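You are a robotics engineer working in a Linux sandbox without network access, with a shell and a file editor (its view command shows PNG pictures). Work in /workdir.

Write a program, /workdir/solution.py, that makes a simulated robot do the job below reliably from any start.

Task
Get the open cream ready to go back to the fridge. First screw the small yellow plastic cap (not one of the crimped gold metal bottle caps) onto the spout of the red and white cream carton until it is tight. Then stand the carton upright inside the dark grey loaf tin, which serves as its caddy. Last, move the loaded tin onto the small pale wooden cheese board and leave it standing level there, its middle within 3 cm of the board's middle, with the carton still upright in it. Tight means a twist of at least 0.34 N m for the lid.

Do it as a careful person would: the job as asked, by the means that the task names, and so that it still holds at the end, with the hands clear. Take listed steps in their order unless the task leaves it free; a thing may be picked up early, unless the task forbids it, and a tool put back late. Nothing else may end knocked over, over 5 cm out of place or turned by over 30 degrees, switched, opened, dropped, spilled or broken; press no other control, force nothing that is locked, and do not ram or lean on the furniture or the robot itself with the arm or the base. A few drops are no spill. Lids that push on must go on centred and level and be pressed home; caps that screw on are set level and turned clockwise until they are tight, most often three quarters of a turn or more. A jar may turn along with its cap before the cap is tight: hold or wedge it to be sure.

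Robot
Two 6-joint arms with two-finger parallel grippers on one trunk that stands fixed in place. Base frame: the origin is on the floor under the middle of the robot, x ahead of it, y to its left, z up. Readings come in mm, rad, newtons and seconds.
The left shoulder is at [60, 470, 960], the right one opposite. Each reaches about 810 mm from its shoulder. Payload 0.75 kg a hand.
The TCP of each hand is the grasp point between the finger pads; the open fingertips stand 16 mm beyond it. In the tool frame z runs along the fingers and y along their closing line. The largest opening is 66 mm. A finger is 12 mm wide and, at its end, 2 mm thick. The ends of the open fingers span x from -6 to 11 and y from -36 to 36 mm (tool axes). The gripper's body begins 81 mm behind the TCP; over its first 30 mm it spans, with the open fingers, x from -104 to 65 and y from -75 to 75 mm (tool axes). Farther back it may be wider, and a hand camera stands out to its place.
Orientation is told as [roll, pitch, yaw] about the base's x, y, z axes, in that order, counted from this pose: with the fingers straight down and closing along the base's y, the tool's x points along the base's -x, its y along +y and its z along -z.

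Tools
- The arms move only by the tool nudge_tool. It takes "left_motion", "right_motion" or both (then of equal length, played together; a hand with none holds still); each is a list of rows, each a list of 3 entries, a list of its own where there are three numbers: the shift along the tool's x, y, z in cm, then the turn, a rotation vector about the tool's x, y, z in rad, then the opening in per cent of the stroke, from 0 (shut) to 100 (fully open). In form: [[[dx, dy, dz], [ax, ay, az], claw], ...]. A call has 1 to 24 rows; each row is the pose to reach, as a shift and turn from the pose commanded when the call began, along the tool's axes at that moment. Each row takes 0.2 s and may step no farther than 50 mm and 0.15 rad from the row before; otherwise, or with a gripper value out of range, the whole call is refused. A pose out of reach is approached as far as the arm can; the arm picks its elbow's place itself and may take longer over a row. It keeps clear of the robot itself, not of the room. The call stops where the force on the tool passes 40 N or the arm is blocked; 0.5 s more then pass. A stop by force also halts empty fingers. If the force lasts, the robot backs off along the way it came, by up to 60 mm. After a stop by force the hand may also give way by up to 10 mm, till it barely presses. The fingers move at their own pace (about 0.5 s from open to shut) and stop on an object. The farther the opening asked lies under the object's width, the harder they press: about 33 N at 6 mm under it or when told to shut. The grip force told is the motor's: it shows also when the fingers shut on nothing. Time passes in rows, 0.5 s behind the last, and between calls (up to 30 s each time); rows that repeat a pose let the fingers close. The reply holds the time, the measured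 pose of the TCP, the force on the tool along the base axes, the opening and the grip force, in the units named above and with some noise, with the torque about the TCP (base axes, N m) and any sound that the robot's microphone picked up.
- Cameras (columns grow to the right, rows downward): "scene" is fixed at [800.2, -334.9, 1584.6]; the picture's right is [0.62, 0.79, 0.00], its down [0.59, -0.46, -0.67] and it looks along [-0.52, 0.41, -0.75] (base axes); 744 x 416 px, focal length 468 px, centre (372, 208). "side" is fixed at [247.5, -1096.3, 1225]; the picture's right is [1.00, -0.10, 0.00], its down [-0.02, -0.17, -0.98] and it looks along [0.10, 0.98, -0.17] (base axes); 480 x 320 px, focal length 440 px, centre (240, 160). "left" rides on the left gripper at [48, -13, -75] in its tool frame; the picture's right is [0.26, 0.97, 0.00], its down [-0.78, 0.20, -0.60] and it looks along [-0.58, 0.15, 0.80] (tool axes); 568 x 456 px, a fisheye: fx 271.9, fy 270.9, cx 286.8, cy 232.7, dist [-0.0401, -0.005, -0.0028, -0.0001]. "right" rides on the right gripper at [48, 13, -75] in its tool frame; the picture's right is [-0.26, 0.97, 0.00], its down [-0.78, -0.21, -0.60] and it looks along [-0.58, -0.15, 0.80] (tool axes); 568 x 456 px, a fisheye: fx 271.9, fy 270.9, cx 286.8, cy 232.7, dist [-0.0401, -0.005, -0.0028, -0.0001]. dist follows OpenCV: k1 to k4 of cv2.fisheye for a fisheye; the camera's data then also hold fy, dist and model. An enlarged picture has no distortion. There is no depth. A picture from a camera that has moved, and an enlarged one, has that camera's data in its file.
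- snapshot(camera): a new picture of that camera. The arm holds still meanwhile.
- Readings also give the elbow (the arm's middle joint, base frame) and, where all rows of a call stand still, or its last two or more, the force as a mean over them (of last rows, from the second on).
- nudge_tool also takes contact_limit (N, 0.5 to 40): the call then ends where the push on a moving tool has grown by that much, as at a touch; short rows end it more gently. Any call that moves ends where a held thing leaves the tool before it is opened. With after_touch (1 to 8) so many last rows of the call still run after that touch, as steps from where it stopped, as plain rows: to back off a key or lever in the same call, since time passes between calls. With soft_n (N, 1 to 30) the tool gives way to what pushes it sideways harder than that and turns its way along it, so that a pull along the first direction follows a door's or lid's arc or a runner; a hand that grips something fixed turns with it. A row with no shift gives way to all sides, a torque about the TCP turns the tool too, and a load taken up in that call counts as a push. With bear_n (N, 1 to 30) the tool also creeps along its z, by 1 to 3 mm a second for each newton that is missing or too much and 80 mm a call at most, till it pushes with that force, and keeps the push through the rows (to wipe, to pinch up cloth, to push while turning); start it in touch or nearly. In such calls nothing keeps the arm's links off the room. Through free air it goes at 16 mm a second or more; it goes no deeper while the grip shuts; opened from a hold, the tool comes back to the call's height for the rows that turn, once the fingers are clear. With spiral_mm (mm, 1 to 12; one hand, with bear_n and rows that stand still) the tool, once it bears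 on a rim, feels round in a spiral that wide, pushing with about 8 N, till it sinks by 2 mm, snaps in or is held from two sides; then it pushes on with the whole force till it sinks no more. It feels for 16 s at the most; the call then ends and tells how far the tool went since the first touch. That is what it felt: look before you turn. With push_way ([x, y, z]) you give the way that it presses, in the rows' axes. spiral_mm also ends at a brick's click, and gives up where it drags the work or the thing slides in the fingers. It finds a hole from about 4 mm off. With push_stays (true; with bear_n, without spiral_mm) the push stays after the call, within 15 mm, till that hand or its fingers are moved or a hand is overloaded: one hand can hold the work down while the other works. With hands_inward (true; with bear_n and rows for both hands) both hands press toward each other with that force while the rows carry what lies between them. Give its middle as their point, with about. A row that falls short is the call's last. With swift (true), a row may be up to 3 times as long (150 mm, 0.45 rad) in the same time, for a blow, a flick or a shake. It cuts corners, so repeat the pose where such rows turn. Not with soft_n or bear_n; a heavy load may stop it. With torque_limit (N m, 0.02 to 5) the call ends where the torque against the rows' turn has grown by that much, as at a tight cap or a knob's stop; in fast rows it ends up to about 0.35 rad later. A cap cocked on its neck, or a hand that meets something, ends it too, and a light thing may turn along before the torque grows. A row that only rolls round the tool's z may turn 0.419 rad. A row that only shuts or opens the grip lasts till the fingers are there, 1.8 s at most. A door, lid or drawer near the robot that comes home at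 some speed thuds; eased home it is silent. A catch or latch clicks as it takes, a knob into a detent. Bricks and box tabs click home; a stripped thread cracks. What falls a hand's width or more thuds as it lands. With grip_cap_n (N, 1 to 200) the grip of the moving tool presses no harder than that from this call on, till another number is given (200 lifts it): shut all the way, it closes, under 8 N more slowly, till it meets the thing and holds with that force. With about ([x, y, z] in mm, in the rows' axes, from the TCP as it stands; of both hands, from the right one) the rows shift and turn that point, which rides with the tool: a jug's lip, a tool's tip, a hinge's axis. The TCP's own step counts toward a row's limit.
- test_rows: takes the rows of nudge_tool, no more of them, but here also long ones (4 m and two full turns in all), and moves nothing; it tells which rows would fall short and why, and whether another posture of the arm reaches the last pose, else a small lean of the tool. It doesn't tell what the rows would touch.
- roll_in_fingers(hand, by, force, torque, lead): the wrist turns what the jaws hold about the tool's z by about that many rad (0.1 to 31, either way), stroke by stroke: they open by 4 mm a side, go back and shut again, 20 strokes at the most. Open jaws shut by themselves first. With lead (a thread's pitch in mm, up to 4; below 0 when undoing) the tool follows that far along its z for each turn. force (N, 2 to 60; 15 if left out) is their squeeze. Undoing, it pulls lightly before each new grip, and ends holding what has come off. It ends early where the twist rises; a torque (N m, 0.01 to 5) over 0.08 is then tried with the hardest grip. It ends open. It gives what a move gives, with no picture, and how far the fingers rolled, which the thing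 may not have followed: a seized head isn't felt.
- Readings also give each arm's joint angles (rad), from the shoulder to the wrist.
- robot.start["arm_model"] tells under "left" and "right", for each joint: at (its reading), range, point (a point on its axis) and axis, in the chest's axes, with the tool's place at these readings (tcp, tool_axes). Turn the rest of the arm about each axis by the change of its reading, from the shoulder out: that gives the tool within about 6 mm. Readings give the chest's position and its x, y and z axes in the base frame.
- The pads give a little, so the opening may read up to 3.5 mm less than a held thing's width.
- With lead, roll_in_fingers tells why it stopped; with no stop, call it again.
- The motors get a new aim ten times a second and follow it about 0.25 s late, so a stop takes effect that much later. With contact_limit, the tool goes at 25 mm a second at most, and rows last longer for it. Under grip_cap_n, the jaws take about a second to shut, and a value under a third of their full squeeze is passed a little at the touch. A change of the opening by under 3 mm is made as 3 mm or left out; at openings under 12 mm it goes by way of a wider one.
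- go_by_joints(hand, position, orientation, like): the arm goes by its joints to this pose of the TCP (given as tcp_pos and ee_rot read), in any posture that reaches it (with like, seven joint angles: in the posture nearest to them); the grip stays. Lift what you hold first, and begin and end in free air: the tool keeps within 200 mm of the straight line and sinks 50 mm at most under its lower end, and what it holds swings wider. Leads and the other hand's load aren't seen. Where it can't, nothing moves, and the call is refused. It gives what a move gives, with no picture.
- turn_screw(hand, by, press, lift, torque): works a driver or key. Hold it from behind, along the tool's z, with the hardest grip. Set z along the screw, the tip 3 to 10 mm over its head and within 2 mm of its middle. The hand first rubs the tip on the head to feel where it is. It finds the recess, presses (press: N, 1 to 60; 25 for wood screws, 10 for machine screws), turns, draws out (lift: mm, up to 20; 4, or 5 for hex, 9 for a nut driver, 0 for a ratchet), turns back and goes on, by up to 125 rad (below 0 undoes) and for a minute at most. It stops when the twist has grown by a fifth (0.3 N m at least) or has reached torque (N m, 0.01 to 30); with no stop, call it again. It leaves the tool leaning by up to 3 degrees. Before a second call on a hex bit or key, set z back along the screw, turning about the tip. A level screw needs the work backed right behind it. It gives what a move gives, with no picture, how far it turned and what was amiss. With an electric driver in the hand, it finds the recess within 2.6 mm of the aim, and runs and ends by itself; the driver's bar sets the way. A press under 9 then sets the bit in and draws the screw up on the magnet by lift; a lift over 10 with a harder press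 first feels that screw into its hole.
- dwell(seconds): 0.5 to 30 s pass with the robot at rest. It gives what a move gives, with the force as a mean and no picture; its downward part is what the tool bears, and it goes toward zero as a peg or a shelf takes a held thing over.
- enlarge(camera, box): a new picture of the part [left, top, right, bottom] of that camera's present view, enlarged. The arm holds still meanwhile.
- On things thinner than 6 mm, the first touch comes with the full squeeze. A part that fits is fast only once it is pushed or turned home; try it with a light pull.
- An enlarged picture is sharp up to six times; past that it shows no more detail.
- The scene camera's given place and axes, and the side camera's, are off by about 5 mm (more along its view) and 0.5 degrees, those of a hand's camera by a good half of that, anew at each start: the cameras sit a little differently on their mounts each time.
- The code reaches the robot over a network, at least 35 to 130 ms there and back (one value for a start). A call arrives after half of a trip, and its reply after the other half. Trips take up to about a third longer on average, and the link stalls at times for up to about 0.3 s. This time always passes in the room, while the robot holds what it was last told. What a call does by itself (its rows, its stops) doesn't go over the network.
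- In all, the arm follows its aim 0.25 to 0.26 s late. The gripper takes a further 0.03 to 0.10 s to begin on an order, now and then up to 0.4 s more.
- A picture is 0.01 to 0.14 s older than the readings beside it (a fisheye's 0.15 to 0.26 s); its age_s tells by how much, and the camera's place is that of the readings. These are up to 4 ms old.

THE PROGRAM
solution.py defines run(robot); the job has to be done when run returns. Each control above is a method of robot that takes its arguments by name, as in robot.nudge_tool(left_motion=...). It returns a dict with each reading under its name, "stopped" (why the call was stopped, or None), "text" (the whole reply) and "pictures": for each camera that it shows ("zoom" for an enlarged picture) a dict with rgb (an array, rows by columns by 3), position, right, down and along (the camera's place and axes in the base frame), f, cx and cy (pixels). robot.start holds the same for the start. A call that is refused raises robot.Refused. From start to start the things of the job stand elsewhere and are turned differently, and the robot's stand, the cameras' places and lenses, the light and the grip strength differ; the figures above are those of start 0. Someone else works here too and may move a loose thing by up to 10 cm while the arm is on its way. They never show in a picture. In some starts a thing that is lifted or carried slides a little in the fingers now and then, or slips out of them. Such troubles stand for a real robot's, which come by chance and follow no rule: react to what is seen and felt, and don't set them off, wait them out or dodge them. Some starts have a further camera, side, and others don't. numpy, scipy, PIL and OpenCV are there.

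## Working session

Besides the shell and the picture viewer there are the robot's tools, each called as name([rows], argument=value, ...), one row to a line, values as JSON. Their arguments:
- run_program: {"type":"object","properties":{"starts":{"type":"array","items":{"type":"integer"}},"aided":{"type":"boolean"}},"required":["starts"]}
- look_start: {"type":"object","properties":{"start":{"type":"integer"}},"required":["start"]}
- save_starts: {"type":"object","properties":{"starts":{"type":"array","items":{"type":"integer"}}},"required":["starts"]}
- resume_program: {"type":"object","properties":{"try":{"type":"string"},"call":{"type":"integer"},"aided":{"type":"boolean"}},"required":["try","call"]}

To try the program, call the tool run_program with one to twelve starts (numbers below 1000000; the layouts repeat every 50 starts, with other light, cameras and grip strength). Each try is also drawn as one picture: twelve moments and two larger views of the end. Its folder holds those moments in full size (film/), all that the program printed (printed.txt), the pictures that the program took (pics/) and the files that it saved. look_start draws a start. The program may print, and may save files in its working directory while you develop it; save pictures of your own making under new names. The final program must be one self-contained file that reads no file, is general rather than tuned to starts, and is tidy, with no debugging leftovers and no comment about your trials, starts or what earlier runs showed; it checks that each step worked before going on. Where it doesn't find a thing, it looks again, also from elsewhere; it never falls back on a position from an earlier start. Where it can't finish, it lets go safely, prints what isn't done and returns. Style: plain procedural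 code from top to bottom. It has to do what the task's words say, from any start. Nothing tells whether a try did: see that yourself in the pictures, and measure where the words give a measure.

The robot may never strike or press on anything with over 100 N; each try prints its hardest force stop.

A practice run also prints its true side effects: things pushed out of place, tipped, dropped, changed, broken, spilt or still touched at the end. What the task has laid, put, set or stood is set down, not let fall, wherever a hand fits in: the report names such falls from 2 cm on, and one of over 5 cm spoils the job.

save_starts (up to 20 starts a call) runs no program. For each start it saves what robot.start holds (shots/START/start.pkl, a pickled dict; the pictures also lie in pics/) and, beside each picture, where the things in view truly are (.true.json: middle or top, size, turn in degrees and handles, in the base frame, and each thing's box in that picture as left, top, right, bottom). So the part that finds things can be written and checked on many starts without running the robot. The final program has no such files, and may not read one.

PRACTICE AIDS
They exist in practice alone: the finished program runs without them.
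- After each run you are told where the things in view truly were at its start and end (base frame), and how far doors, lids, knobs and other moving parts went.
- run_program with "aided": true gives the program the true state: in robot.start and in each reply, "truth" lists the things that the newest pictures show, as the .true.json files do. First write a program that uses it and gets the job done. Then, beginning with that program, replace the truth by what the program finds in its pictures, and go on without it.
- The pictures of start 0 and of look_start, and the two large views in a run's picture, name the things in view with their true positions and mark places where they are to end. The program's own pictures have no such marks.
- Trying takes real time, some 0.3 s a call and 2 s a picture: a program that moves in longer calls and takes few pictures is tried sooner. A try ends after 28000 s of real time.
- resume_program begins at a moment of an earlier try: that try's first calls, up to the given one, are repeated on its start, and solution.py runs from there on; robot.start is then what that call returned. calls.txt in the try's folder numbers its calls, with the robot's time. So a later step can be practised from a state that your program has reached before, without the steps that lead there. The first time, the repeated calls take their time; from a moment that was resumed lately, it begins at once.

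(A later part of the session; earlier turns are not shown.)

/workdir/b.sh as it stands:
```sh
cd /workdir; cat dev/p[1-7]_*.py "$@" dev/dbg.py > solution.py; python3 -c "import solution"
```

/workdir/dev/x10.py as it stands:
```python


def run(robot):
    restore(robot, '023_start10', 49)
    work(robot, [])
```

```bash
cd /workdir; cat dev/p5_plan.py dev/p6_handle.py
```

```text
# ---------------------------------------------------------------- room for the hands

OTHER = {"left": "right", "right": "left"}
MIRROR = {"left": 1.0, "right": -1.0}


def distance_to(points, name, pose):
    local = (points - pose[0]) @ pose[1]
    nearest = np.inf
    for box in np.array(BOXES[name], float):
        beyond = np.abs(local - box.mean(1)) - (box[:, 1] - box[:, 0]) / 2
        nearest = min(nearest, np.min(np.linalg.norm(np.maximum(beyond, 0), axis=1) + np.minimum(beyond.max(1), 0)))
    return nearest


def obstacles(hand, *left_out):
    """The poses of all that this hand must keep clear of."""
    poses = {name: thing["pose"] for name, thing in things.items() if thing["pose"] and name not in arms[hand]["held"]}
    poses["hand"] = hand_pose(OTHER[hand])
    return without(poses, *left_out)


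def without(poses, *names):
    return {name: pose for name, pose in poses.items() if name not in names}


def room(points, poses):
    return min([distance_to(points, name, pose) for name, pose in poses.items()] + [200.0])


def grasp_room(tool, width, name, poses):
    """The least gap around a hand at a grasp; the fingers may touch the thing that they take."""
    body = placed(tool, HAND_BODY)
    return min(room(body, poses), room(placed(tool, finger_points(width)), without(poses, name)), body[:, 2].min() - TABLE)


def ease_of(hand, *tools):
    """How far the arm is from its limits, and from being stretched, at the worst of these poses.

    Stretched, it reads its own friction as a large force and stops."""
    joints = np.array([joints_for(hand, *tool) for tool in tools])
    return min(slack(joints), 0.45 * (joints[:, 2].min() - 0.68))


def tool_for(pose, held):
    """The hand's pose that puts a thing, held at this pose in the hand, at a pose in the room."""
    return compose(pose, relative(held, ORIGIN))


def backed_off(tool, distance):
    return shifted(tool, -distance * tool[1][:, 2])


def route(hand, goal, width=0.0, margin=12.0):
    """Poses that lead to a goal and keep the hand and its load clear of all known things; None if there are none."""
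    start, poses = hand_pose(hand), obstacles(hand)
    points = np.vstack([HAND_BODY, finger_points(max(opening(hand), width)),
                        *(placed(held, thing_points(name)) for name, held in arms[hand]["held"].items())])
    least = min(margin, room(placed(start, points), poses) - 2, room(placed(goal, points), poses) - 2)
    floor = min(TABLE + margin, placed(start, points)[:, 2].min() - 2, placed(goal, points)[:, 2].min() - 2)

    def over(pose, z, back):
        inward = rot_z(bearing(hand, pose[0]))[:, 0]
        return at_height(pose[0], max(z, pose[0][2])) - back * inward, pose[1]

    def upright(pose):
        return pose[0], rot_about(np.cross(pose[1][:, 2], -UP) * 0.8) @ pose[1]

    ways = [[goal]]
    middle, across = (start[0] + goal[0]) / 2, np.cross(UP, goal[0] - start[0]) / (flat(goal[0] - start[0]) + 1e-9)
    for aside in (40, -40, 80, -80):
        if (middle + aside * across)[0] > min(start[0][0], goal[0][0]):
            ways += [[(middle + aside * across, R), goal] for R in (start[1], goal[1])]
    for z in np.minimum(max(start[0][2], goal[0][2]) + np.array([0, 18, 40, 70, 100, 140, 190]), 1110):
        for back in (0,) if arms[hand]["load"] else (0, 60, 130):
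            a, b = over(start, z, back), over(goal, z, back)
            ways += [[b, goal], [a, goal], [a, b, goal]]
            if arms[hand]["load"] is None and z > 1000:
                ways += [[a, upright(a), upright(b), b, goal]]
    options, bent = [], min(1.1, joints_for(hand, *start)[2], joints_for(hand, *goal)[2]) - 0.08
    for way in ways:
        path = plan(hand, start, way, 25.0, 0.15 * (len(way) == 1 and slack(joints_for(hand, *goal)) < 0))
        if path is not None:
            swept = np.vstack([placed(true_pose(hand, q), points) for q in path])
            if swept[:, 2].min() >= floor and room(swept, poses) >= least:
                options.append((min(q[2] for q in path), way))
                if options[-1][0] > bent:
                    break
    return best_of(options)[1]


def go(hand, *poses, **options):
    """Make a short move; after a stop try once more, as the joints' friction alone may read as too much force."""
    stopped = move(hand, *poses, **options) and move(hand, poses[-1], **options)
    if stopped:
        raise Trouble(f"the {hand} hand was stopped: {stopped}")


def travel(hand, goal, width=None, pace=35.0):
    """Go to a pose around all known things, with whatever the hand holds."""
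    for slower in (1.0, 0.6, 0.4):
        way = route(hand, goal, width or 0.0)
        if way is None:
            raise Trouble(f"the {hand} hand has no free way to {np.round(goal[0])}")
        stopped = move(hand, *way, width=width, pace=slower * pace)
        check_hold(hand)
        if not stopped:
            return
    raise Trouble(f"the {hand} hand was stopped: {stopped}")


# ---------------------------------------------------------------- grasps

CAP_WIDTH, TIN_WIDTH = 42.0, 34.0
OVER_RIM = TIN_HEIGHT + 16


def cap_grasp(pose, heading, lean=0.0):
    R = pointing(heading, lean)
    return pose[0] + (1.0 + 4 * np.cos(lean) + 7 * np.sin(lean)) * UP - R @ [0.5, 0, 12], R


def carton_grasp(pose, heading, lean, roll):
    R = pointing(heading, lean, roll)
    return pose[0] + 90 * UP - R @ [2, 0, 6], R


def hold_grasp(pose, heading):
    """From the side, camera on top, shallow enough to leave the spout to the other hand."""
    return pose[0] + 90 * UP - 18 * rot_z(heading)[:, 0], pointing(heading, 1.2, np.pi)


def tin_grasp(pose, hand, side, along, lean):
    """Astride a long wall, sloping with it and leaning along it, with the camera on the inner side."""
    R = pose[1] @ rot_about([-TIN_SLOPE * side, 0, 0]) @ pointing(0.0, lean, np.pi * (side * MIRROR[hand] < 0))
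    return placed(pose, np.array([along, side * 50.5, TIN_HEIGHT - 33])) - R @ [3, 0, TIP], R


def best_of(options):
    """Of pairs (merit, choice), the one with the greatest merit. A merit of 1 means ample margins, 0 none."""
    return max(options, key=lambda option: option[0], default=(-1.0, None))


def best_cap_grasp(pose, poses, lean=0.0):
    options = []
    for turn in np.radians(np.arange(-165, 166, 15) if lean == 0 else np.arange(-90, 91, 15)):
        tool = cap_grasp(pose, bearing("left", pose[0]) + turn, lean)
        merit = min(ease_of("left", tool, backed_off(tool, 50)) / 0.15, 1.5)
        if merit > 0:
            merit = min(merit, grasp_room(tool, CAP_WIDTH, "cap", poses) / 14)
        options.append((merit - 0.05 * abs(turn), tool))
    return best_of(options)


def hold_merit(pose, heading, poses):
    """How well the right hand can hold a carton that stands here while the left hand works above its spout."""
    tool = hold_grasp(pose, heading)
    merit = min(ease_of("right", tool, backed_off(tool, 90), shifted(tool, 90 * UP)) / 0.17,
                ease_of("left", (pose[0] + (SPOUT_TOP + 35) * UP, pointing(bearing("left", pose[0])))) / 0.17, 1.5)
    if merit > 0:
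        merit = min(merit, *(grasp_room(backed_off(tool, back), STROKE, "carton", poses) / 16 for back in (0, 45, 90)))
    return merit


def hold_heading(pose):
    return 0.5 + wrap(yaw_of(pose) - 0.5, np.pi / 2)


def cap_merit(pose, heading, poses):
    """How well the cap can be picked up while the carton is held here."""
    if "cap" not in poses:
        return 1.5
    return best_cap_grasp(poses["cap"], {**poses, "carton": pose, "hand": hold_grasp(pose, heading)})[0]


def work_spots(poses):
    """Places and turns at which the carton could be held, the best first."""
    front = min(poses["tin"][0][0] - 10, things["carton"]["pose"][0][0])
    corners, spots = thing_points("carton")[::3], []
    for x in front + np.arange(0, 100, 14):
        for y in np.arange(20, 230, 14):
            for heading in np.radians([15, 25, 35, 42, 48]):
                pose = (np.array([x, y, TABLE]), rot_z(heading))
                merit = room(placed(pose, corners), poses) / 22
                if merit > 0.4:
                    spots.append((min(merit, hold_merit(pose, heading, poses)), pose))
    return sorted((spot for spot in spots if spot[0] > 0.4), key=lambda spot: -spot[0])


def best_work_spot(poses):
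    best = (-1.0, None)
    for merit, pose in work_spots(poses):
        if merit <= best[0] or best[0] > 1.0:
            break
        if "cap" not in poses or flat(pose[0] - poses["cap"][0]) > 70:
            best = best_of([best, (min(merit, cap_merit(pose, yaw_of(pose), poses)), pose)])
    return best


def best_carton_move(pose, target, poses):
    """A grasp from above with which the left hand can take the carton to a target, and the target turned to suit."""
    options = []
    for quarter in range(4):
        for lean in (0.0, 0.25, 0.5, 0.7):
            for roll in (0.0, np.pi):
                tool = carton_grasp(pose, yaw_of(pose) + quarter * np.pi / 2, lean, roll)
                merit = min(ease_of("left", tool, backed_off(tool, 70), shifted(tool, 45 * UP)) / 0.2,
                            grasp_room(tool, STROKE, "carton", poses) / 14, 1.3)
                for turn in np.arange(4) * np.pi / 2 if merit > 0 else ():
                    goal = (target[0], target[1] @ rot_z(turn))
                    end = compose(goal, relative(pose, tool))
                    swing = abs(joints_for("left", *end)[5] - joints_for("left", *tool)[5])
                    options.append((min(merit, ease_of("left", end, backed_off(end, 70)) / 0.2,
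                                        grasp_room(end, STROKE, "carton", without(poses, "carton")) / 14)
                                    - 0.2 * lean - 0.05 * swing - 0.02 * roll, (tool, goal)))
    return best_of(options)


def best_cap_move(poses, spot):
    """A grasp with which the left hand can move the cap, and a place for it that is well away from the carton's spot."""
    pose = things["cap"]["pose"]
    merit, tool = best_of((merit - 0.5 * lean, tool) for lean in (0.0, 0.3, 0.55)
                          for merit, tool in [best_cap_grasp(pose, poses, lean)])
    options = []
    for x in max(spot[0][0], 370) + np.array([0, 35, 70]):
        for y in spot[0][1] + np.array([130, 160, 190, 220]):
            p = np.array([x, y, TABLE])
            goal = (p, rot_z(bearing("left", p) - bearing("left", pose[0])) @ pose[1])
            end = compose(goal, relative(pose, tool))
            options.append((min(merit, ease_of("left", end) / 0.15, grasp_room(end, CAP_WIDTH, "cap", without(poses, "cap")) / 20,
                                cap_merit(spot, yaw_of(spot), {**poses, "cap": goal})) - 0.0005 * flat(p - pose[0]), (tool, goal)))
    return best_of(options)


def best_tin_move(pose, target, poses):
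    """A hand and its grasp on a long wall, as near the load's middle as there is room, to take the tin to a target."""
    balance, options = 0.4 * relative(pose, poses["carton"])[0][0] * inside(poses["carton"][0], "tin"), []
    for hand in ("right", "left"):
        side = 1.0 if pose[1][:, 1] @ (SHOULDER[hand] - pose[0] - [400, 0, 0]) > 0 else -1.0
        for along in np.arange(-60, 61, 10):
            for lean in np.linspace(-0.6, 0.6, 9):
                tool = tin_grasp(pose, hand, side, along, lean)
                goal = (target[0], rot_z(wrap(yaw_of(target) - yaw_of(pose), np.pi)) @ pose[1])
                end = compose(goal, relative(pose, tool))
                merit = min(ease_of(hand, tool, backed_off(tool, 90), shifted(end, 20 * UP), backed_off(end, 70)) / 0.2, 1.2)
                if merit > 0 and abs(joints_for(hand, *end)[5] - joints_for(hand, *tool)[5]) < 3:
                    merit = min(merit, *(grasp_room(backed_off(tool, back), TIN_WIDTH, "tin", poses) / 10 for back in (0, 30, 60)))
                    options.append((merit - 0.01 * abs(along - balance) - 0.2 * abs(lean), (hand, tool, goal)))
    return best_of(options)


def on_board():
    return shifted(things["board"]["pose"], BOARD_HEIGHT * UP)


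def best_place_in_tin(tin, held, poses):
    """Where in the tin the right hand can stand the carton: toward the end that leaves the best grasp on the tin."""
    options = []
    for along in (55, -55):
        p = placed(tin, np.array([along, 0.0, TIN_FLOOR]))
        onward = best_tin_move(tin, on_board(), {**standing(), "carton": (p, tin[1])})[0]
        for turn in np.radians(np.arange(0, 360, 7.5)):
            goal = (p, tin[1] @ rot_z(turn))
            tool = tool_for(goal, held)
            merit = min(ease_of("right", tool, backed_off(tool, 70), shifted(tool, 95 * UP)) / 0.17, 1.2)
            if merit > 0:
                merit = min(merit, *(grasp_room(backed_off(tool, back), STROKE, "carton", poses) / 12 for back in (0, 35, 70)))
                options.append((min(merit - 0.3 * abs(np.sin(2 * turn)), onward + 0.2) + 0.1 * merit, goal))
    options.sort(key=lambda option: -option[0])
    return next((option for option in options if route("right", shifted(tool_for(option[1], held), OVER_RIM * UP))), (-1.0, None))


# ---------------------------------------------------------------- finding things


def look(camera, *wanted):
    """Take a picture with a hand's camera or a fixed one; return the wanted things that it does not show."""
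    view = hand_view(camera) if camera in arms else room_view(camera)
    if camera in arms:
        if arms[camera]["load"]:
            measure_load(view)
        for hand in arms:
            hide_load(view, hand)
    seen = see(view, wanted, [name for name in things if name not in wanted])
    return [name for name in wanted if name not in seen]


def park(hand):
    goal = (np.array([290.0, 340 * MIRROR[hand], 1090.0]), pointing(-0.5 * MIRROR[hand], 0.1))
    if np.linalg.norm(hand_pose(hand)[0] - goal[0]) > 30:
        travel(hand, goal, width=STROKE, pace=45)


def look_over(hand, place, *wanted):
    """Look at the table from above, from one of several places."""
    x, y, heading, lean = ((380, 130, -1.2, 0.0), (330, 130, -0.6, 0.1), (420, 280, -0.3, 0.2), (430, 40, -1.0, 0.5))[place]
    travel(hand, (np.array([x, y * MIRROR[hand], 1080.0]), pointing(heading * MIRROR[hand], lean)), width=STROKE, pace=45)
    return look(hand, *wanted)


def find(*names, first=None):
    """Look for things with one camera after another as they stand, then with each free hand from several places."""
    free = [hand for hand in ("left", "right") if arms[hand]["load"] is None]
    for camera in dict.fromkeys([first or "scene", "scene", *free]):
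        names = names and look(camera, *names)
    for hand in free if "cap" in names or "carton" in names else free[::-1]:
        if names:
            if OTHER[hand] in free:
                park(OTHER[hand])
            for place in range(4):
                names = names and look_over(hand, place, *names)
            park(hand)
            names = names and look("scene", *names)
    if names:
        raise Trouble(f"the {names[0]} was not found")


def survey():
    """Find all four things, and learn from them how far each hand is from where it is read."""
    for camera in cameras:
        unknown = [name for name in ("tin", "board", "carton", "cap") if things[name]["pose"] is None]
        see(room_view(camera), unknown if camera == "scene" else [], list(standing()))
    for hand in ("right", "left"):
        park(OTHER[hand])
        for place in range(4):
            look_over(hand, place, *[name for name in things if things[name]["pose"] is None])
            if np.trace(state["covariance"][np.ix_(arms[hand]["slots"][3:6], arms[hand]["slots"][3:6])]) < np.radians(2.4) ** 2:
                break
    find(*[name for name in things if things[name]["pose"] is None])


# ---------------------------------------------------------------- taking, carrying and setting down

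WIDTH = {"cap": CAP_WIDTH, "carton": STROKE, "tin": TIN_WIDTH}
STAGES = {"cap": (50, 16), "carton": (80, 45), "tin": (80, 48)}
WEIGHT = {"cap": 0.0, "carton": 2.5, "tin": 3.5}
SQUEEZE = {"cap": 200, "carton": 15, "tin": 200}
HELD_OPENING = {"cap": (21.0, 30.0), "carton": (48.0, 61.0), "tin": (1.0, 14.0)}
SYMMETRY = {"cap": 1e-9, "carton": np.pi / 2, "tin": np.pi, "board": np.pi}


def chosen(option, what):
    merit, choice = option
    if merit < 0.1:
        raise Trouble(f"there is no room to {what}")
    return choice


def stayed(name, before):
    """Tell whether a thing is still about where it was, and keep counting its turn from the same side."""
    p, turn = things[name]["pose"][0], wrap(yaw_of(things[name]["pose"]) - yaw_of(before), SYMMETRY[name])
    things[name]["pose"] = (p, rot_z(turn) @ before[1])
    return flat(p - before[0]) < 14 and abs(turn) < 0.15


def check_hold(hand):
    name = arms[hand]["load"]
    if name and not HELD_OPENING[name][0] < opening(hand) < HELD_OPENING[name][1]:
        arms[hand].update(load=None, held={}, weight=0.0)
        raise Trouble(f"the {name} is not in the {hand} hand")


def close_on(hand, name, tool):
    """Grip a thing, which centres it between the fingers; a carton in the tin rides along."""
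    miss = relative(hand_pose(hand), tool)[0] * [1, 0, 1]
    names = [name] + ["carton"] * (name == "tin" and inside(things["carton"]["pose"][0], "tin"))
    arms[hand].update(load=name, held={other: shifted(relative(tool, things[other]["pose"]), miss) for other in names})
    say('close on', name, 'miss', relative(hand_pose(hand), tool)[0])
    grip(hand, 0, grip_cap_n=SQUEEZE[name])
    show(hand, 'gripped'); tell(name)
    check_hold(hand)


def take(hand, name, tool):
    """Come up to a grasp in stages, measuring the thing anew at each, and grip it. False if it has been moved."""
    planned = things[name]["pose"]
    grasp = relative(planned, tool)
    far, near = STAGES[name]
    for distance in (far, near):
        if distance == far:
            travel(hand, backed_off(tool, far), width=WIDTH[name])
        else:
            go(hand, backed_off(tool, near), pace=15)
        if all([look(camera, name) for camera in ["scene"] * (name == "tin") + [hand]]):
            go(hand, backed_off(tool, far + 30), pace=15)
            find(name, first=hand)
            return False
        if not stayed(name, planned):
            return False
        tool = compose(things[name]["pose"], grasp)
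    go(hand, backed_off(tool, 0.85 * near), tool, pace=8)
    if name == "cap":
        sink(hand, hand_pose(hand)[0][2] - tool[0][2] + 3.5)
    close_on(hand, name, tool)
    return True


def let_go(hand):
    """Open the fingers, note where the load stands and draw back."""
    arm, q, gripped = arms[hand], read_joints(hand), arms[hand]["load"]
    grip(hand, WIDTH[gripped])
    show(hand, 'let go'); tell(*arm['held'])
    for name in list(arm["held"]):
        held = arm["held"].pop(name)
        p, R = compose(true_pose(hand, q), held)
        things[name]["pose"] = (at_height(p, level_at(name, p)), rot_z(yaw_of((p, R))))
        link = link_of(lambda change: compose(true_pose(hand, q, arm["offsets"] + change), held), 9)
        tie(state["covariance"], name, arm, link, 4.0, 0.05)
    arm["load"] = None
    go(hand, backed_off(hand_pose(hand), STAGES[gripped][0]), pace=15)


def lift(hand):
    go(hand, shifted(hand_pose(hand), 16 * UP), pace=8, weight=sum(WEIGHT[name] for name in arms[hand]["held"]))
    show(hand, 'lifted'); tell(*arms[hand]['held'])
    check_hold(hand)
    measure_load(hand_view(hand))


def tool_at(hand, goal):
    """The hand's pose that puts its load at a goal."""
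    return tool_for(goal, arms[hand]["held"][arms[hand]["load"]])


def carry(hand, goal, clearance=16.0):
    travel(hand, shifted(tool_at(hand, goal), clearance * UP), pace=20)
    show(hand, f'over {tool_at(hand, goal)[0] + clearance * UP}'); tell()


def set_down(hand, goal):
    """Lower the load from above a goal till it stands, and let go."""
    tool = tool_at(hand, goal)
    go(hand, (at_height(tool[0], hand_pose(hand)[0][2] - 2), tool[1]), shifted(tool, 12 * UP), pace=12, ease=False)
    show(hand, 'low'); tell(*arms[hand]['held'])
    go(hand, shifted(tool, -3 * UP), pace=3, weight=0.0, free=False)
    show(hand, f'down {tool[0]} goal {goal[0]}'); tell(*arms[hand]['held'])
    check_hold(hand)
    let_go(hand)


def put(hand, goal):
    lift(hand)
    carry(hand, goal)
    set_down(hand, goal)


def move_carton(target):
    tool, goal = chosen(best_carton_move(things["carton"]["pose"], target, obstacles("left")), "take the carton from above")
    if take("left", "carton", tool):
        put("left", goal)


def shift_tin(target):
    hand, tool, goal = chosen(best_tin_move(things["tin"]["pose"], target, standing()), "take the tin")
    park(OTHER[hand])
    if take(hand, "tin", tool):
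        put(hand, goal)
        park(hand)
        find("tin")


def make_room():
    """Move one thing, so that one hand can hold the carton while the other picks up the cap and screws it on."""
    poses = without(standing(), "carton")
    merit, spot = best_work_spot(poses)
    spots = work_spots(without(poses, "cap"))
    say('spot', merit, spot and spot[0], len(spots))
    if merit > 0.62:
        move_carton(spot)
    elif not spots or spots[0][0] < 0.75:
        tin = poses["tin"]
        shift_tin((np.array([tin[0][0], min(tin[0][1] - 40, -130), TABLE]), rot_z(np.pi / 2)))
    else:
        merit, choice = best_cap_move(standing(), spots[0][1])
        if merit < 0.3:
            move_carton(max(spots, key=lambda spot: flat(spot[1][0] - poses["cap"][0]))[1])
        elif take("left", "cap", choice[0]):
            put("left", choice[1])


def hold_carton():
    """Take the carton from the side with the right hand, after making room for that if need be."""
    carton, poses = things["carton"]["pose"], without(standing(), "carton")
    heading = hold_heading(carton)
    merit = min(hold_merit(carton, heading, poses), cap_merit(carton, heading, poses))
    say('as it is', merit)
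    if merit < 0.45:
        park("right")
        make_room()
    else:
        park("left")
        if take("right", "carton", hold_grasp(carton, heading)) and measure_load(hand_view("right")) < IN_HAND["carton"]:
            raise Trouble("the carton does not sit in the hand as it should")
```

```bash
cd /workdir; cat dev/p7_job.py; cat dev/sum.py; cat dev/ov.py; cat dev/pics.py; cat dev/lg.py
```

```text
# ---------------------------------------------------------------- screwing the cap on

FIRST_ROLL, LAST_ROLL = -2.85, 2.8
SEATED, HOME = -2.2, -5.3
TIGHTENING = 0.42


def cap_from_spout(height):
    """Where the cap's lower edge is from the middle of the spout's rim, as the holding hand's camera sees both.

    It is looked for near this height, and the offset along the line of sight is left out. None if no cap shows."""
    view = hand_view("right")
    if measure_load(view) < IN_HAND["carton"]:
        raise Trouble("the carton does not sit in the hand as it should")
    p, R = pose_of("carton")
    spout = p + SPOUT_TOP * R[:, 2]
    sight = spout - eye_pose(view)[0]
    axes = rot_z(np.arctan2(sight[1], sight[0]))

    def place(x):
        return [relative(eye_pose(view), (spout + height * UP + axes @ (x[:3] * [0.5, 3.0, 3.5]),
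                                          rot_about(axes[:, :2] @ (x[3:] * [0.07, 0.04])) @ R))]

    x, _, [score] = fit_outlines(view, [cap_side_outline], place, 5)
    say('cap from spout', 3 * x[1], height + 3.5 * x[2], 'along', 0.5 * x[0], 'tilt', float(np.degrees(0.07 * x[3])), 'q', score, 'axis', axes[:2, 1]); tell('cap', 'carton')
    state['dbg'] = None and (view, place(x), score)
    return height * UP + axes @ (x[:3] * [0.0, 3.0, 3.5]) if score > 0.2 else None


def cap_height():
    offset = cap_from_spout(-3.0)
    return np.inf if offset is None else offset[2]


def screwing_pose(spout, roll):
    return pointing(bearing("left", spout), 0.0, roll + arms["left"]["offsets"][5])


def find_spout():
    """Measure the held cap and the spout in one picture of the left hand."""
    view = hand_view("left")
    if measure_load(view) < IN_HAND["cap"]:
        raise Trouble("the cap does not sit in the hand as it should")
    hide_load(view, "left")
    result = measure(view, ["carton"], {"carton": things["carton"]["pose"]})
    if result["score"]["carton"] < STILL_THERE["carton"]:
        raise Trouble("the spout is not where it was")
    accept(result)
    return things["carton"]["pose"][0] + SPOUT_TOP * UP


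def set_cap_on(aside):
    """Set the cap level on the spout, off its measured middle by so much along the tool's x and y, and bear on it lightly.

    The left hand's camera gives the aim; the right hand's corrects it just above the rim."""
    spout = things["carton"]["pose"][0] + SPOUT_TOP * UP
    R = screwing_pose(spout, FIRST_ROLL)
    travel("left", (spout + 45 * UP - 22 * R[:, 0], R))
    spout = find_spout()
    on_rim = spout - R @ arms["left"]["held"]["cap"][0]
    say('held cap', arms["left"]["held"]["cap"][0]); tell('cap', 'carton')
    go("left", (on_rim + 20 * UP, R), (on_rim + 5 * UP, R), pace=8, ease=False)
    line_up("left", spout - pose_of("cap")[0])
    gap = pose_of("cap")[0][2] - spout[2]
    for _ in range(3):
        offset = cap_from_spout(gap)
        if offset is None or flat(offset) < 0.7:
            break
        line_up("left", -offset)
    if aside.any():
        line_up("left", R[:, :2] @ aside)
    show('left', f'hover {on_rim}'); tell('cap', 'carton')
    sink("left", (gap if offset is None else offset[2]) + 11)
    show('left', f'sunk {on_rim[2] - hand_pose("left")[0][2]:.1f}'); tell('cap', 'carton')
    check_hold("left")


def twist_felt():
    return float(-reading("left", "moment") @ read_pose("left")[1][:, 2])


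def turn_cap(idle):
    """Turn the cap clockwise in ever smaller steps; tell whether it got tight before the wrist's end."""
    while twist_felt() < idle + TIGHTENING:
        if read_joints("left")[5] > LAST_ROLL:
            return False
        if twist("left", float(np.clip((idle + TIGHTENING + 0.05 - twist_felt()) / 1.5, 0.05, 0.28))):
            raise Trouble("the left hand was stopped while turning the cap")
        check_hold("left")
        say('   turn', np.degrees(read_joints('left')[5]), twist_felt(), hand_pose('left')[0], hand_pose('right')[0])
    return True


def leave_cap_on():
    """Let go of the cap on the spout; from now on it is part of the carton."""
    grip("left", CAP_WIDTH)
    arms["left"].update(load=None, held={})
    things["cap"]["pose"], things["carton"]["outline"], state["cap"] = None, closed_carton_outline, "loose"
    go("left", shifted(hand_pose("left"), 45 * UP), pace=12)


def screw_on():
    """Seat the held cap and turn it; where it rides on the rim or jams high up, turn it back and aim anew."""
    for aside in ((0, 0), (0, 0), (0, 1.6), (0, -1.6), (1.6, 0), (-1.6, 0)):
        set_cap_on(np.array(aside, float))
        twist("left", 0.8)
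        if cap_height() < SEATED:
            tight = turn_cap(min(twist_felt(), 0.12))
            if not tight or cap_height() < HOME:
                leave_cap_on()
                state["cap"] = "tight" if tight else "loose"
                return
        twist("left", FIRST_ROLL - 0.1 - read_joints("left")[5])
        go("left", shifted(hand_pose("left"), 25 * UP), pace=8)
        check_hold("left")
    raise Trouble("the cap does not take the thread")


def turn_further():
    """Grip the cap where it sits on the spout and go on turning; one that is not on the thread is lifted off."""
    height = cap_height()
    if height == np.inf:
        things["carton"]["outline"], state["cap"] = open_carton_outline, "off"
        raise Trouble("the cap is not on the spout")
    R = screwing_pose(things["carton"]["pose"][0], -1.5)
    for distance in (50, 18):
        travel("left", (things["carton"]["pose"][0] + (SPOUT_TOP + height + 16 + distance) * UP - R[:, 0], R), width=CAP_WIDTH)
        result = measure(hand_view("left"), ["carton"], {"carton": things["carton"]["pose"]})
        if result["score"]["carton"] > STILL_THERE["carton"]:
            accept(result)
    things["cap"]["pose"] = (things["carton"]["pose"][0] + (SPOUT_TOP + height) * UP, np.eye(3))
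    tool = (things["cap"]["pose"][0] + 16 * UP - R[:, 0], R)
    go("left", shifted(tool, 15 * UP), tool, pace=6, ease=False)
    line_up("left", tool[0] - hand_pose("left")[0])
    sink("left", hand_pose("left")[0][2] - tool[0][2])
    close_on("left", "cap", tool)
    if height > SEATED:
        things["cap"]["pose"], things["carton"]["outline"], state["cap"] = None, open_carton_outline, "off"
        go("left", shifted(hand_pose("left"), 25 * UP), pace=8)
        return
    sink("left", 4)
    tight = turn_cap(0.08) and cap_height() < HOME
    leave_cap_on()
    state["cap"] = "tight" if tight else "loose"


def close_carton():
    """Take the next step toward a tight cap."""
    if state["cap"] == "off" and things["cap"]["pose"] is None and arms["left"]["load"] is None:
        find("cap")
    elif arms["right"]["load"] is None:
        hold_carton()
    elif arms["left"]["load"]:
        screw_on()
    elif state["cap"] == "loose":
        turn_further()
    else:
        take("left", "cap", chosen(best_cap_grasp(things["cap"]["pose"], obstacles("left")), "pick up the cap"))


# ---------------------------------------------------------------- the tin and the board

def carton_in_tin():
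    return arms["right"]["load"] != "carton" and inside(things["carton"]["pose"][0], "tin")


def tin_on_board():
    return "tin" in standing() and flat(things["tin"]["pose"][0] - things["board"]["pose"][0]) < 20


def load_tin():
    """Take the next step toward standing the carton in the tin."""
    if arms["right"]["load"] is None:
        return hold_carton()
    park("left")
    lift("right")
    for _ in range(4):
        tin = things["tin"]["pose"]
        goal = chosen(best_place_in_tin(tin, arms["right"]["held"]["carton"], obstacles("right")), "stand the carton in the tin")
        carry("right", goal, OVER_RIM)
        find("tin", first="right")
        if stayed("tin", tin):
            set_down("right", compose(things["tin"]["pose"], relative(tin, goal)))
            return find("carton", "tin", first="right")
    raise Trouble("the tin was never where it had been seen")


def serve_tin():
    """Take the loaded tin by its wall and carry it onto the board in short steps, watching the board and the hold.

    A wider opening tells that the tin has slid till its thick rim caught, where it hangs with its far side dipped:
    then it is set down for a new grip, or carried higher if it is over the board already."""
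    hand, tool, _ = chosen(best_tin_move(things["tin"]["pose"], on_board(), standing()), "take the tin")
    say('tin grasp', hand, relative(things['tin']['pose'], tool)[0], np.degrees(joints_for(hand, *tool)))
    park(OTHER[hand])
    if not take(hand, "tin", tool):
        return
    gripped = arms[hand]["held"]
    lift(hand)
    step, hanging = 0.0, False
    for _ in range(20):
        if opening(hand) > 6.2 and not hanging:
            arms[hand]["held"] = {name: shifted(pose, -16 * gripped["tin"][1][:, 2]) for name, pose in gripped.items()}
            step, hanging = 0.0, True
            say('hangs from rim', pose_of('tin')[0]); tell('tin')
        find("board")
        board, (p, R) = things["board"]["pose"], pose_of("tin")
        below = (at_height(p, TABLE), rot_z(yaw_of((p, R))))
        rest, turn = board[0] - below[0], wrap(yaw_of(board) - yaw_of(below), np.pi)
        if hanging and distance_to(placed(below, thing_points("tin")), "board", board) > 3:
            set_down(hand, below)
            return find("tin", "carton", first=hand)
        if step and max(flat(rest), 80 * abs(turn)) < 6:
            return set_down(hand, (board[0] + BOARD_HEIGHT * UP, rot_z(turn) @ below[1]))
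        share = min(1.0, step / max(flat(rest), 150 * abs(turn), 1.0))
        carry(hand, (below[0] + share * rest + BOARD_HEIGHT * UP, rot_z(share * turn) @ below[1]), 42.0 if hanging else 22.0)
        if opening(hand) < 6.2 and not hanging:
            measure_load(hand_view(hand))
        step = 35.0
    raise Trouble("the tin did not get over the board")


# ---------------------------------------------------------------- the job

def clear_hands():
    """Set down what the hands hold where it was taken, and draw them back."""
    for hand, arm in arms.items():
        name = arm["load"]
        if name == "cap" and (things["cap"]["pose"] is None or arms["right"]["load"] and np.linalg.norm(
                hand_pose(hand)[0] - things["carton"]["pose"][0] - (SPOUT_TOP + 10) * UP) < 16):
            leave_cap_on()
        elif name and np.linalg.norm(compose(hand_pose(hand), arm["held"][name])[0] - things[name]["pose"][0]) < 10:
            let_go(hand)
        elif name:
            put(hand, things[name]["pose"])
        elif hand_pose(hand)[0][2] < 1040:
            grip(hand, max(opening(hand), TIN_WIDTH))
            move(hand, backed_off(hand_pose(hand), 60), pace=15)
        park(hand)


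def look_around():
    find("tin", "board", "carton", *["cap"] * (state["cap"] == "off"))


def undone():
    steps = {"the cap is not screwed on tight": state["cap"] == "tight",
             "the carton does not stand in the tin": all(things[name]["pose"] for name in ("carton", "tin")) and carton_in_tin(),
             "the tin does not stand on the board": all(things[name]["pose"] for name in ("tin", "board")) and tin_on_board()}
    return [step for step, done in steps.items() if not done]


def run(robot):
    set_up(robot)
    work(robot, [survey])


def work(robot, chores):
    troubles = 0
    for _ in range(60):
        try:
            if chores:
                chores[0]()
                chores.pop(0)
            elif state["cap"] != "tight":
                close_carton()
            elif not carton_in_tin():
                load_tin()
            elif not tin_on_board():
                serve_tin()
            else:
                clear_hands()
                look_around()
                if not undone():
                    return print("done")
        except (Trouble, robot.Refused) as trouble:
            print("trouble:", trouble); say('TROUBLE', trouble); tell()
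            troubles += 1
            chores = [clear_hands, look_around]
            if troubles > 5:
                break
    print("not done:", undone())
import sys,glob,re
import numpy as np
def nums(s): return [float(x) for x in re.findall(r'-?\d+\.?\d*',s)]
for d in sorted(glob.glob(f'runs/{sys.argv[1]}*'),key=lambda d:int(d.split('start')[1])):
    out=[]; fmax=0
    for l in open(d+'/trace.txt'):
        l=l.rstrip(); m=re.match(r'\[(\d+) #(\d+)\] (.*)',l)
        if not m: out.append(l[:150]); continue
        n,t=m.group(2),m.group(3).strip()
        if ' F [' in t: fmax=max(fmax,np.linalg.norm(nums(t.split(' F ')[1].split(']')[0])))
        if t.startswith('close on'): out.append(f'#{n} take {t.split()[2]}')
        elif t.startswith('cap from spout'): v=nums(t); out.append(f'({v[0]:.1f},{v[1]:.1f} q{v[4]})')
        elif t.startswith('load'):
            v=nums(t)
            if np.linalg.norm(v[1:4])>4.5 or np.linalg.norm(v[4:7])>3 or v[0]<{'cap':.35,'carton':.31,'tin':.28}[t.split()[1]]: out.append(f'#{n} {t.split()[1]} q{v[0]} d{[round(x) for x in v[1:4]]} r{[round(x) for x in v[4:7]]}')
        elif t.startswith(('TROUBLE','STOPPED','hangs','NOTE')): out.append(f'#{n} '+t[:70])
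        elif t.startswith('seen'):
            for name,e in re.findall(r'(\w+) \[[^\]]*\] -?\d+ q[\d.]+ e(\[[^\]]*\])',t):
                if np.linalg.norm(nums(e))>9 and int(n)>14: out.append(f'#{n} {name} err {e}')
    print(d[5:],f'Fmax {fmax:.0f}:','; '.join(out).replace(', ',','))
import sys; sys.path.insert(0,'/workdir'); sys.path.insert(0,'/workdir/dev')
from lg import *
import solution as S
np.set_printoptions(precision=2,suppress=True,linewidth=200)
def at(L,n,after=False):
    "restore the state before call n (or after its processing) and return its view"
    i=[k for k,e in enumerate(L) if e['n']==n][0]; e=L[i]
    S.unsnap((L[min(i+1,len(L)-1)] if after else e)['snap'])
    S.state['reply']=[x['r'] for x in L[:i+1] if 'left_opening' in x['r']][-1]
    class R: n=0; last={}
    S.state['robot']=R
    h=e['kw'].get('camera','left')
    return S.hand_view(h,e['r']['pictures'][h]) if h in S.arms else S.room_view(h,e['r']['pictures'][h])
def crop(view,c,half,z,pts=(),gain=1.0):
    M=np.array([[z,0,(half-c[0])*z],[0,z,(half-c[1])*z]],float)
    rgb=np.where(np.isnan(view['image'][...,:1]),view['rgb']*[.6,.6,1]+[0,0,50],view['rgb']*gain)
    im=cv2.warpAffine(np.clip(rgb,0,255).astype(np.uint8),M,(int(2*half*z),)*2,flags=cv2.INTER_CUBIC)
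    for p in pts:
        q=M@[p[0],p[1],1]
        if np.abs(q).max()<5000: cv2.circle(im,(int(round(q[0])),int(round(q[1]))),1,(0,255,255),-1)
    return im
def outline_px(view,outline,pose):
    e=outline(pose[1].T@(S.eye_pose(view)[0]-pose[0])); return S.project(view,e[:,:3]@pose[1].T+pose[0])
def overlay(L,n,z=1.0,c=None,half=None,after=True):
    v=at(L,n,after); pts=[]
    for name,t in S.things.items():
        pose=t['pose']
        for h,a in S.arms.items():
            if name in a['held']: pose=S.compose(S.hand_pose(h),a['held'][name])
        if pose is not None: pts+=list(outline_px(v,t['outline'],pose))
    H,W=v['rgb'].shape[:2]
    return crop(v,c or (W/2,H/2),half or max(H,W)/2,z,pts)
if __name__=='__main__':
    L=getlog(sys.argv[1]); ns=[int(a) for a in sys.argv[2].split(',')]
    cols=min(len(ns),3 if len(ns)!=4 else 2); z=min(1.3,1500/cols/568)
    ims=[cv2.resize(overlay(L,n,z),(int(568*z),)*2) for n in ns]; sheet(ims,cols,'a.jpg',ns)
import sys; sys.path.insert(0,'/workdir/dev')
from lg import *
L=getlog(sys.argv[1]); ims=[];lab=[]; a,b=int(sys.argv[2]),int(sys.argv[3]); cams=sys.argv[4].split(',') if len(sys.argv)>4 else None
for e in L:
    if e['name'] in('snapshot','enlarge') and a<=e['n']<=b:
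        for c,p in e['r']['pictures'].items():
            if not cams or c in cams: ims.append(cv2.resize(p['rgb'],(568,456))); lab.append(f"{e['n']} {c}")
cols=min(len(ims),3 if len(ims)<=6 else 4 if len(ims)<=12 else 5)
sheet(ims,cols,'a.jpg',lab,min(1,1500/568/cols)); print(lab)
import sys,glob,os; sys.path.insert(0,'/workdir')
from tools import *
def rundir(n=None):
    if n is None: return max(glob.glob('/workdir/runs/*'),key=lambda d:os.path.getmtime(d+'/printed.txt') if os.path.exists(d+'/printed.txt') else 0)
    return sorted(glob.glob(f'/workdir/runs/{n}*'))[0]
def getlog(n=None):
    L=pickle.load(open(rundir(n)+'/log.pkl','rb'))
    for e in L:
        for p in e['r']['pictures'].values(): p['rgb']=cv2.imdecode(p['rgb'],1)
    return L
```

```bash
cd /workdir; sed -i "s/'023_start10', 49/'023_start10', 46/" dev/x10.py; sh b.sh dev/x10.py; sed -n 40,56p runs/023_start10/calls.txt | cut -c1-150; ls runs | tail -15; python3 dev/sum.py 023_start10
```

```text
40 79.8 s nudge_tool
41 79.9 s snapshot
42 82.1 s nudge_tool
43 82.2 s snapshot
44 85.5 s nudge_tool
45 87.0 s nudge_tool
46 87.1 s snapshot
47 92.7 s nudge_tool
48 92.8 s snapshot
49 94.9 s nudge_tool
50 95.0 s snapshot
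51 97.2 s nudge_tool
52 98.2 s nudge_tool
53 99.7 s nudge_tool
54 105.6 s nudge_tool
55 110.6 s nudge_tool
56 112.0 s nudge_tool
020_start2
021_start2
022_start2
023_start0
023_start1
023_start10
023_start11
023_start13
023_start3
023_start4
023_start5
023_start6
023_start7
023_start8
023_start9
023_start10 Fmax 30: #14 take tin; #29 take carton; #44 take carton; #52 take cap; #138 take tin
```

resume_program(try="023_start10", call=46, aided=true)

```text
start 10: the program ran to its end; ended at 227 s after 90 calls; force stops 0; side effects: none; picture: runs/024_start10/film.png
truly, at the start (base frame, mm): light cream carton middle [362.0, 175.0, 926.0], turned -85.0 degrees; loaf tin top [369.0, 3.0, 864.0], turned 90.0 degrees; loaf tin middle [369.0, 3.0, 895.0], turned 90.0 degrees; cheese board middle [525.0, -70.0, 872.0], turned 90.0 degrees; lid middle [420.0, 190.0, 865.0], turned 90.0 degrees; butter dish middle [650.0, 50.0, 872.0], turned 90.0 degrees
truly, at the end (base frame, mm): light cream carton middle [516.0, -14.0, 955.0], turned -89.0 degrees; loaf tin top [525.0, -68.0, 889.0], turned 91.0 degrees; loaf tin middle [525.0, -68.0, 920.0], turned 91.0 degrees; cheese board middle [525.0, -70.0, 872.0], turned 90.0 degrees; lid middle [516.0, -14.0, 1020.0], turned 81.0 degrees; walnut middle [635.0, -445.0, 875.0], turned 90.0 degrees; walnut middle [650.0, -402.0, 875.0], turned 140.0 degrees
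done
```

```bash
cd /workdir; cut -c1-220 runs/024_start10/trace.txt | head -120
```

```text
[93 #48]   seen left cap [419.5 188.8] 1 q0.57 e[-0.5 -1.2] board [526.  -70.5] 90 q0.82 e[ 1.  -0.5]
[95 #50]   seen left cap [419.8 188.7] 1 q0.54 e[-0.2 -1.3]
[99 #52] close on cap miss [-0.   0.5  0.4]
[100 #53] gripped l p [419.4 189.2 877.3] F [-11.7   8.8   8.8] M [-0.29, -0.32, -0.01] o 25.80 g 32.80 q5 137.47 
[100 #53]    TRUE cap [420, 190, 866] y90 t0
[113 #57]   load cap 0.67 moved [1.7 0.  1.2] [0. 0. 0.] tilt [ 0.1 -0.3]
[113 #57]   seen left carton [353.  105.9] 35 q0.53 e[-1.  -2.1]
[113 #57] held cap [ 2.2  0.  18.6]
[113 #57]    TRUE cap [349, 128, 1021] y15 t0 carton [354, 108, 927] y-54 t0
[117 #59]     line up [ 0.3 -0.9  3.2]
[119 #60]     line up [-0.7 -0.8  3.4]
[121 #61]     line up [ 0.4 -0.6  3.2]
[121 #62]   load carton 0.49 moved [-0.1 -0.4  0.3] [-0.  -0.   0.3] tilt [-0.3 -0.4]
[121 #62] cap from spout 1.60 -0.08 along -0.18 tilt -0.96 q 0.48 axis [-0.7  0.7]
[121 #62]    TRUE cap [352, 109, 999] y15 t1 carton [354, 108, 927] y-54 t0
[124 #63]     line up [-0.5  1.2 -0.9]
[126 #64]     line up [-1.2  1.1 -2.2]
[128 #65]     line up [ 0.6  0.9 -2.4]
[128 #66]   load carton 0.49 moved [ 0.   0.  -0.1] [0.  0.  0.1] tilt [-0.2 -0.5]
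[128 #66] cap from spout -0.27 -2.12 along -0.20 tilt 0.59 q 0.52 axis [-0.7  0.7]
[128 #66]    TRUE cap [354, 108, 996] y15 t1 carton [354, 108, 927] y-54 t0
[128 #66] hover [ 352.1  107.8 1010.8] l p [ 354.1  106.1 1011.7] F [ 3.3 -4.4  4.2] M [-0.19, -0.02, 0.01] o 25.80 g 33.00 q5 -164.65 
[128 #66]    TRUE cap [354, 108, 996] y15 t1 carton [354, 108, 927] y-54 t0
[130 #67] sunk 1.4 l p [ 353.5  106.3 1009.4] F [-7.8 10.6  2.3] M [-0.37, -0.21, 0.0] o 25.80 g 33.00 q5 -164.63 
[130 #67]    TRUE cap [354, 108, 994] y15 t0 carton [354, 108, 927] y-54 t0
[132 #69]   load carton 0.46 moved [ 0.4 -0.9  0.5] [0.6 0.3 0.5] tilt [-0.2 -1.2]
[132 #69] cap from spout 0.42 -4.53 along -0.34 tilt -2.20 q 0.44 axis [-0.7  0.7]
[132 #69]    TRUE cap [354, 108, 994] y-31 t0 carton [354, 108, 927] y-54 t0
[133 #70]    turn -103.29 0.07 [ 354.4  106.2 1008.8] [342.5  95.9 948.1]
[135 #71]    turn -87.05 0.07 [ 354.8  105.8 1008.6] [342.6  95.8 948. ]
[136 #72]    turn -71.06 0.10 [ 354.8  105.6 1008.4] [342.5  95.8 948. ]
[138 #73]    turn -55.04 0.04 [ 354.8  105.3 1008.2] [342.4  95.9 948. ]
[139 #74]    turn -38.87 0.08 [ 354.7  104.9 1007.9] [342.3  95.9 948. ]
[140 #75]    turn -23.21 0.07 [ 354.5  104.6 1007.7] [342.3  96.  948.1]
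[142 #76]    turn -7.10 0.10 [ 354.3  104.4 1007.6] [342.2  96.  948.1]
[143 #77]    turn 8.97 0.09 [ 354.1  104.5 1007.6] [342.2  96.  948.1]
[144 #78]    turn 24.98 0.10 [ 354.   104.3 1007.4] [342.3  96.  948. ]
[146 #79]    turn 41.21 0.10 [ 353.8  104.3 1007.2] [342.3  96.  948. ]
[147 #80]    turn 57.32 0.06 [ 353.5  104.2 1007. ] [342.4  95.9 948. ]
[149 #81]    turn 73.39 0.03 [ 353.4  104.3 1006.7] [342.5  95.9 947.9]
[150 #82]    turn 87.80 0.43 [ 353.4  104.3 1006.5] [342.6  95.8 947.9]
[151 #83]    turn 91.91 0.49 [ 353.4  104.3 1006.5] [342.6  95.8 947.9]
[152 #84]    turn 94.62 0.61 [ 353.5  104.4 1006.5] [342.7  95.8 947.9]
[152 #85]   load carton 0.45 moved [1.3 0.1 2.3] [ 0.2  1.  -0.1] tilt [-0.8 -1.9]
[152 #85] cap from spout 1.03 -7.26 along -0.14 tilt 0.85 q 0.53 axis [-0.7  0.7]
[152 #85]    TRUE cap [354, 108, 991] y115 t0 carton [354, 108, 927] y-54 t0
[162 #89] lifted r p [342.6  96.7 958.3] F [ 1.2  7.6 -5.1] M [-0.04, 0.24, 0.04] o 53.70 g 15.50 q5 -68.85 
[162 #89]    TRUE carton [354, 108, 937] y-54 t1
[162 #90]   load carton 0.49 moved [-1.2 -0.2 -2.6] [-0.2 -1.1  0.2] tilt [-0.8 -0.5]
[167 #91] over [ 348.6  -74.5 1038. ] r p [ 349.7  -74.4 1044. ] F [-0.3 -5.4 -6.3] M [0.05, -0.07, 0.26] o 53.70 g 15.00 q5 -72.31 
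[167 #91]    TRUE cap [364, -70, 1085] y81 t1 carton [364, -72, 1020] y-89 t1 tin [368, -127, 895] y91 t0 board [525, -70, 872] y90 t0
[167 #92]   load carton 0.52 moved [-2.6  0.4  3.4] [-0.4  0.7 -0.2] tilt [-2.   0.7]
[167 #92]   seen right tin [ 369.7 -128.6] 91 q0.47 e[ 1.7 -1.6]
[170 #93] low r p [348.4 -73.6 968.2] F [-0.2  0.9  2. ] M [-0.04, 0.04, -0.35] o 53.70 g 15.10 q5 -59.66 
[170 #93]    TRUE carton [363, -71, 943] y-88 t2
[173 #94] down [348.3 -74.8 955.9] goal [368.9 -73.7 864. ] r p [346.9 -75.3 956.2] F [ 1.7 -1.   2.2] M [0.0, -0.05, 0.24] o 53.70 g 15.10 q5 -58.13 
[173 #94]    TRUE carton [361, -73, 931] y-89 t2
[174 #95] let go r p [344.8 -74.9 955.1] F [1.6 2.6 1.4] M [-0.13, -0.24, -0.08] o 65.60 g 0.00 q5 -57.58 
[174 #95]    TRUE carton [358, -73, 930] y-89 t0
[176 #97]   seen right carton [362.3 -74.5] 1 q0.51 e[ 4.3 -1.5] tin [ 370.1 -128.8] 91 q0.71 e[ 2.1 -1.8]
[176 #97] tin grasp right [-7.6 54.6 50.8] [ 53.7   6.5 115.7  -6.4  37.1 143.3]
[190 #101]   seen scene tin [ 368.7 -129.1] 91 q0.69 e[ 0.7 -2.1] carton [361.2 -75.9] 1 q0.37 e[ 3.2 -2.9] board [526.8 -70.9] 90 q0.60 e[ 1.8 -0.9]
[190 #102]   seen right tin [ 369.2 -129.2] 91 q0.46 e[ 1.2 -2.2] carton [361.1 -75.1] 1 q0.53 e[ 3.1 -2.1]
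[193 #104]   seen scene tin [ 368.7 -128.7] 91 q0.68 e[ 0.7 -1.7] carton [361.3 -75.8] 1 q0.35 e[ 3.3 -2.8] board [527.  -70.6] 90 q0.61 e[ 2.  -0.6]
[193 #105]   seen right tin [ 369.2 -128.9] 91 q0.57 e[ 1.2 -1.9] carton [360.9 -75.5] 1 q0.51 e[ 2.9 -2.5]
[197 #106] close on tin miss [ 0.2 -1.8  1.1]
[198 #107] gripped r p [ 315.3 -137.7  912.1] F [-1.8 -2.3 -0.6] M [0.16, -0.08, 0.06] o 4.40 g 33.10 q5 143.30 
[198 #107]    TRUE tin [368, -127, 895] y91 t0
[200 #108] lifted r p [ 317.5 -135.3  928. ] F [ 5.3  6.3 -6.3] M [-0.5, 0.61, -0.04] o 4.40 g 33.10 q5 143.50 
[200 #108]    TRUE tin [371, -124, 912] y91 t0 carton [361, -71, 947] y-89 t0
[200 #109]   load tin 0.26 moved [0. 0. 0.] [0. 0. 0.] tilt [-0.1 -0.4]
[200 #110]   seen scene board [527.2 -70.3] 90 q0.69 e[ 2.2 -0.3]
[202 #111] over [ 317.4 -134.8  958.7] r p [ 316.7 -134.   957.1] F [ -1.9  -3.  -10.9] M [-0.19, 0.19, 0.06] o 4.40 g 32.40 q5 143.16 
[202 #111]    TRUE cap [360, -68, 1040] y82 t1 carton [360, -69, 976] y-89 t1 tin [370, -123, 941] y91 t1 board [525, -70, 872] y90 t0
[202 #112]   load tin 0.26 moved [0. 0. 0.] [0. 0. 0.] tilt [-0.1  0.4]
[202 #113]   seen scene board [527. -70.] 91 q0.71 e[ 2. -0.]
[204 #114] over [ 349.6 -122.4  958.7] r p [ 349.7 -122.9  959.4] F [-3.5 -5.1 -9.2] M [-0.14, 0.35, -0.06] o 4.40 g 32.70 q5 138.97 
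[204 #114]    TRUE cap [394, -59, 1043] y81 t0 carton [394, -59, 978] y-89 t0 tin [403, -112, 943] y91 t0 board [525, -70, 872] y90 t0
[204 #115]   load tin 0.23 moved [0. 0. 0.] [0. 0. 0.] tilt [-0.  -0.2]
[204 #116]   seen scene board [527.  -69.9] 91 q0.70 e[2.  0.1]
[206 #117] over [ 382.6 -110.8  958.7] r p [ 382.1 -111.1  958.9] F [ -6.5  -7.2 -10.8] M [0.0, 0.15, 0.0] o 4.40 g 32.60 q5 135.96 
[206 #117]    TRUE cap [426, -46, 1042] y81 t0 carton [426, -46, 977] y-89 t0 tin [436, -100, 942] y91 t0 board [525, -70, 872] y90 t0
[206 #118]   load tin 0.22 moved [0. 0. 0.] [0. 0. 0.] tilt [0.  0.1]
[208 #120] over [414.9 -99.3 958.7] r p [ 415.6 -100.2  959.1] F [-4.7 -6.7 -8.3] M [-0.33, 0.46, -0.02] o 4.40 g 32.80 q5 133.39 
[208 #120]    TRUE cap [460, -36, 1042] y81 t0 carton [460, -36, 977] y-89 t0 tin [469, -90, 942] y91 t0 board [525, -70, 872] y90 t0
[208 #121]   load tin 0.20 moved [0. 0. 0.] [0. 0. 0.] tilt [ 0.2 -0.2]
[210 #123] over [448.1 -87.7 958.7] r p [448.6 -85.2 959.5] F [ 0.5  1.1 -5.3] M [-0.56, 0.51, 0.01] o 4.40 g 33.10 q5 131.10 
[210 #123]    TRUE cap [493, -21, 1042] y81 t0 carton [493, -21, 978] y-89 t0 tin [502, -75, 942] y91 t0 board [525, -70, 872] y90 t0
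[210 #124]   load tin 0.27 moved [0. 0. 0.] [0. 0. 0.] tilt [ 0.  -0.2]
[212 #126] over [472.2 -78.6 958.7] r p [471.8 -79.6 957.6] F [-12.5 -12.9 -11.3] M [0.06, 0.12, 0.0] o 4.40 g 33.50 q5 130.00 
[212 #126]    TRUE cap [516, -15, 1040] y81 t0 carton [516, -15, 975] y-89 t0 tin [526, -69, 940] y91 t0 board [525, -70, 872] y90 t0
[212 #127]   load tin 0.19 moved [0. 0. 0.] [0. 0. 0.] tilt [0.  0.2]
[214 #129] low r p [473.3 -77.7 947.1] F [-1.4 -1.7 -2. ] M [-0.3, 0.29, -0.02] o 4.40 g 32.40 q5 130.30 
[214 #129]    TRUE tin [527, -67, 930] y91 t0 carton [517, -14, 965] y-89 t0
[216 #130] down [472.2 -78.6 936.7] goal [527.  -69.9 885. ] r p [471.7 -78.1 937.4] F [9.4 6.9 5.2] M [0.48, 0.24, 0.08] o 4.40 g 33.20 q5 129.78 
[216 #130]    TRUE tin [525, -68, 920] y91 t0 carton [516, -14, 956] y-89 t0
[217 #131] let go r p [471.8 -79.  936.5] F [5.7 4.5 2.4] M [0.19, -0.03, -0.06] o 34.30 g 0.20 q5 129.73 
[217 #131]    TRUE tin [525, -68, 920] y91 t0 carton [516, -14, 955] y-89 t0
[227 #136]   seen scene tin [526.2 -68.8] 91 q0.71 e[ 1.2 -0.8] carton [518.5 -17.1] 2 q0.49 e[ 2.5 -3.1]
[227 #136] REAL {'nudge_tool': 748, 'snapshot': 43} cpu 9.08
```

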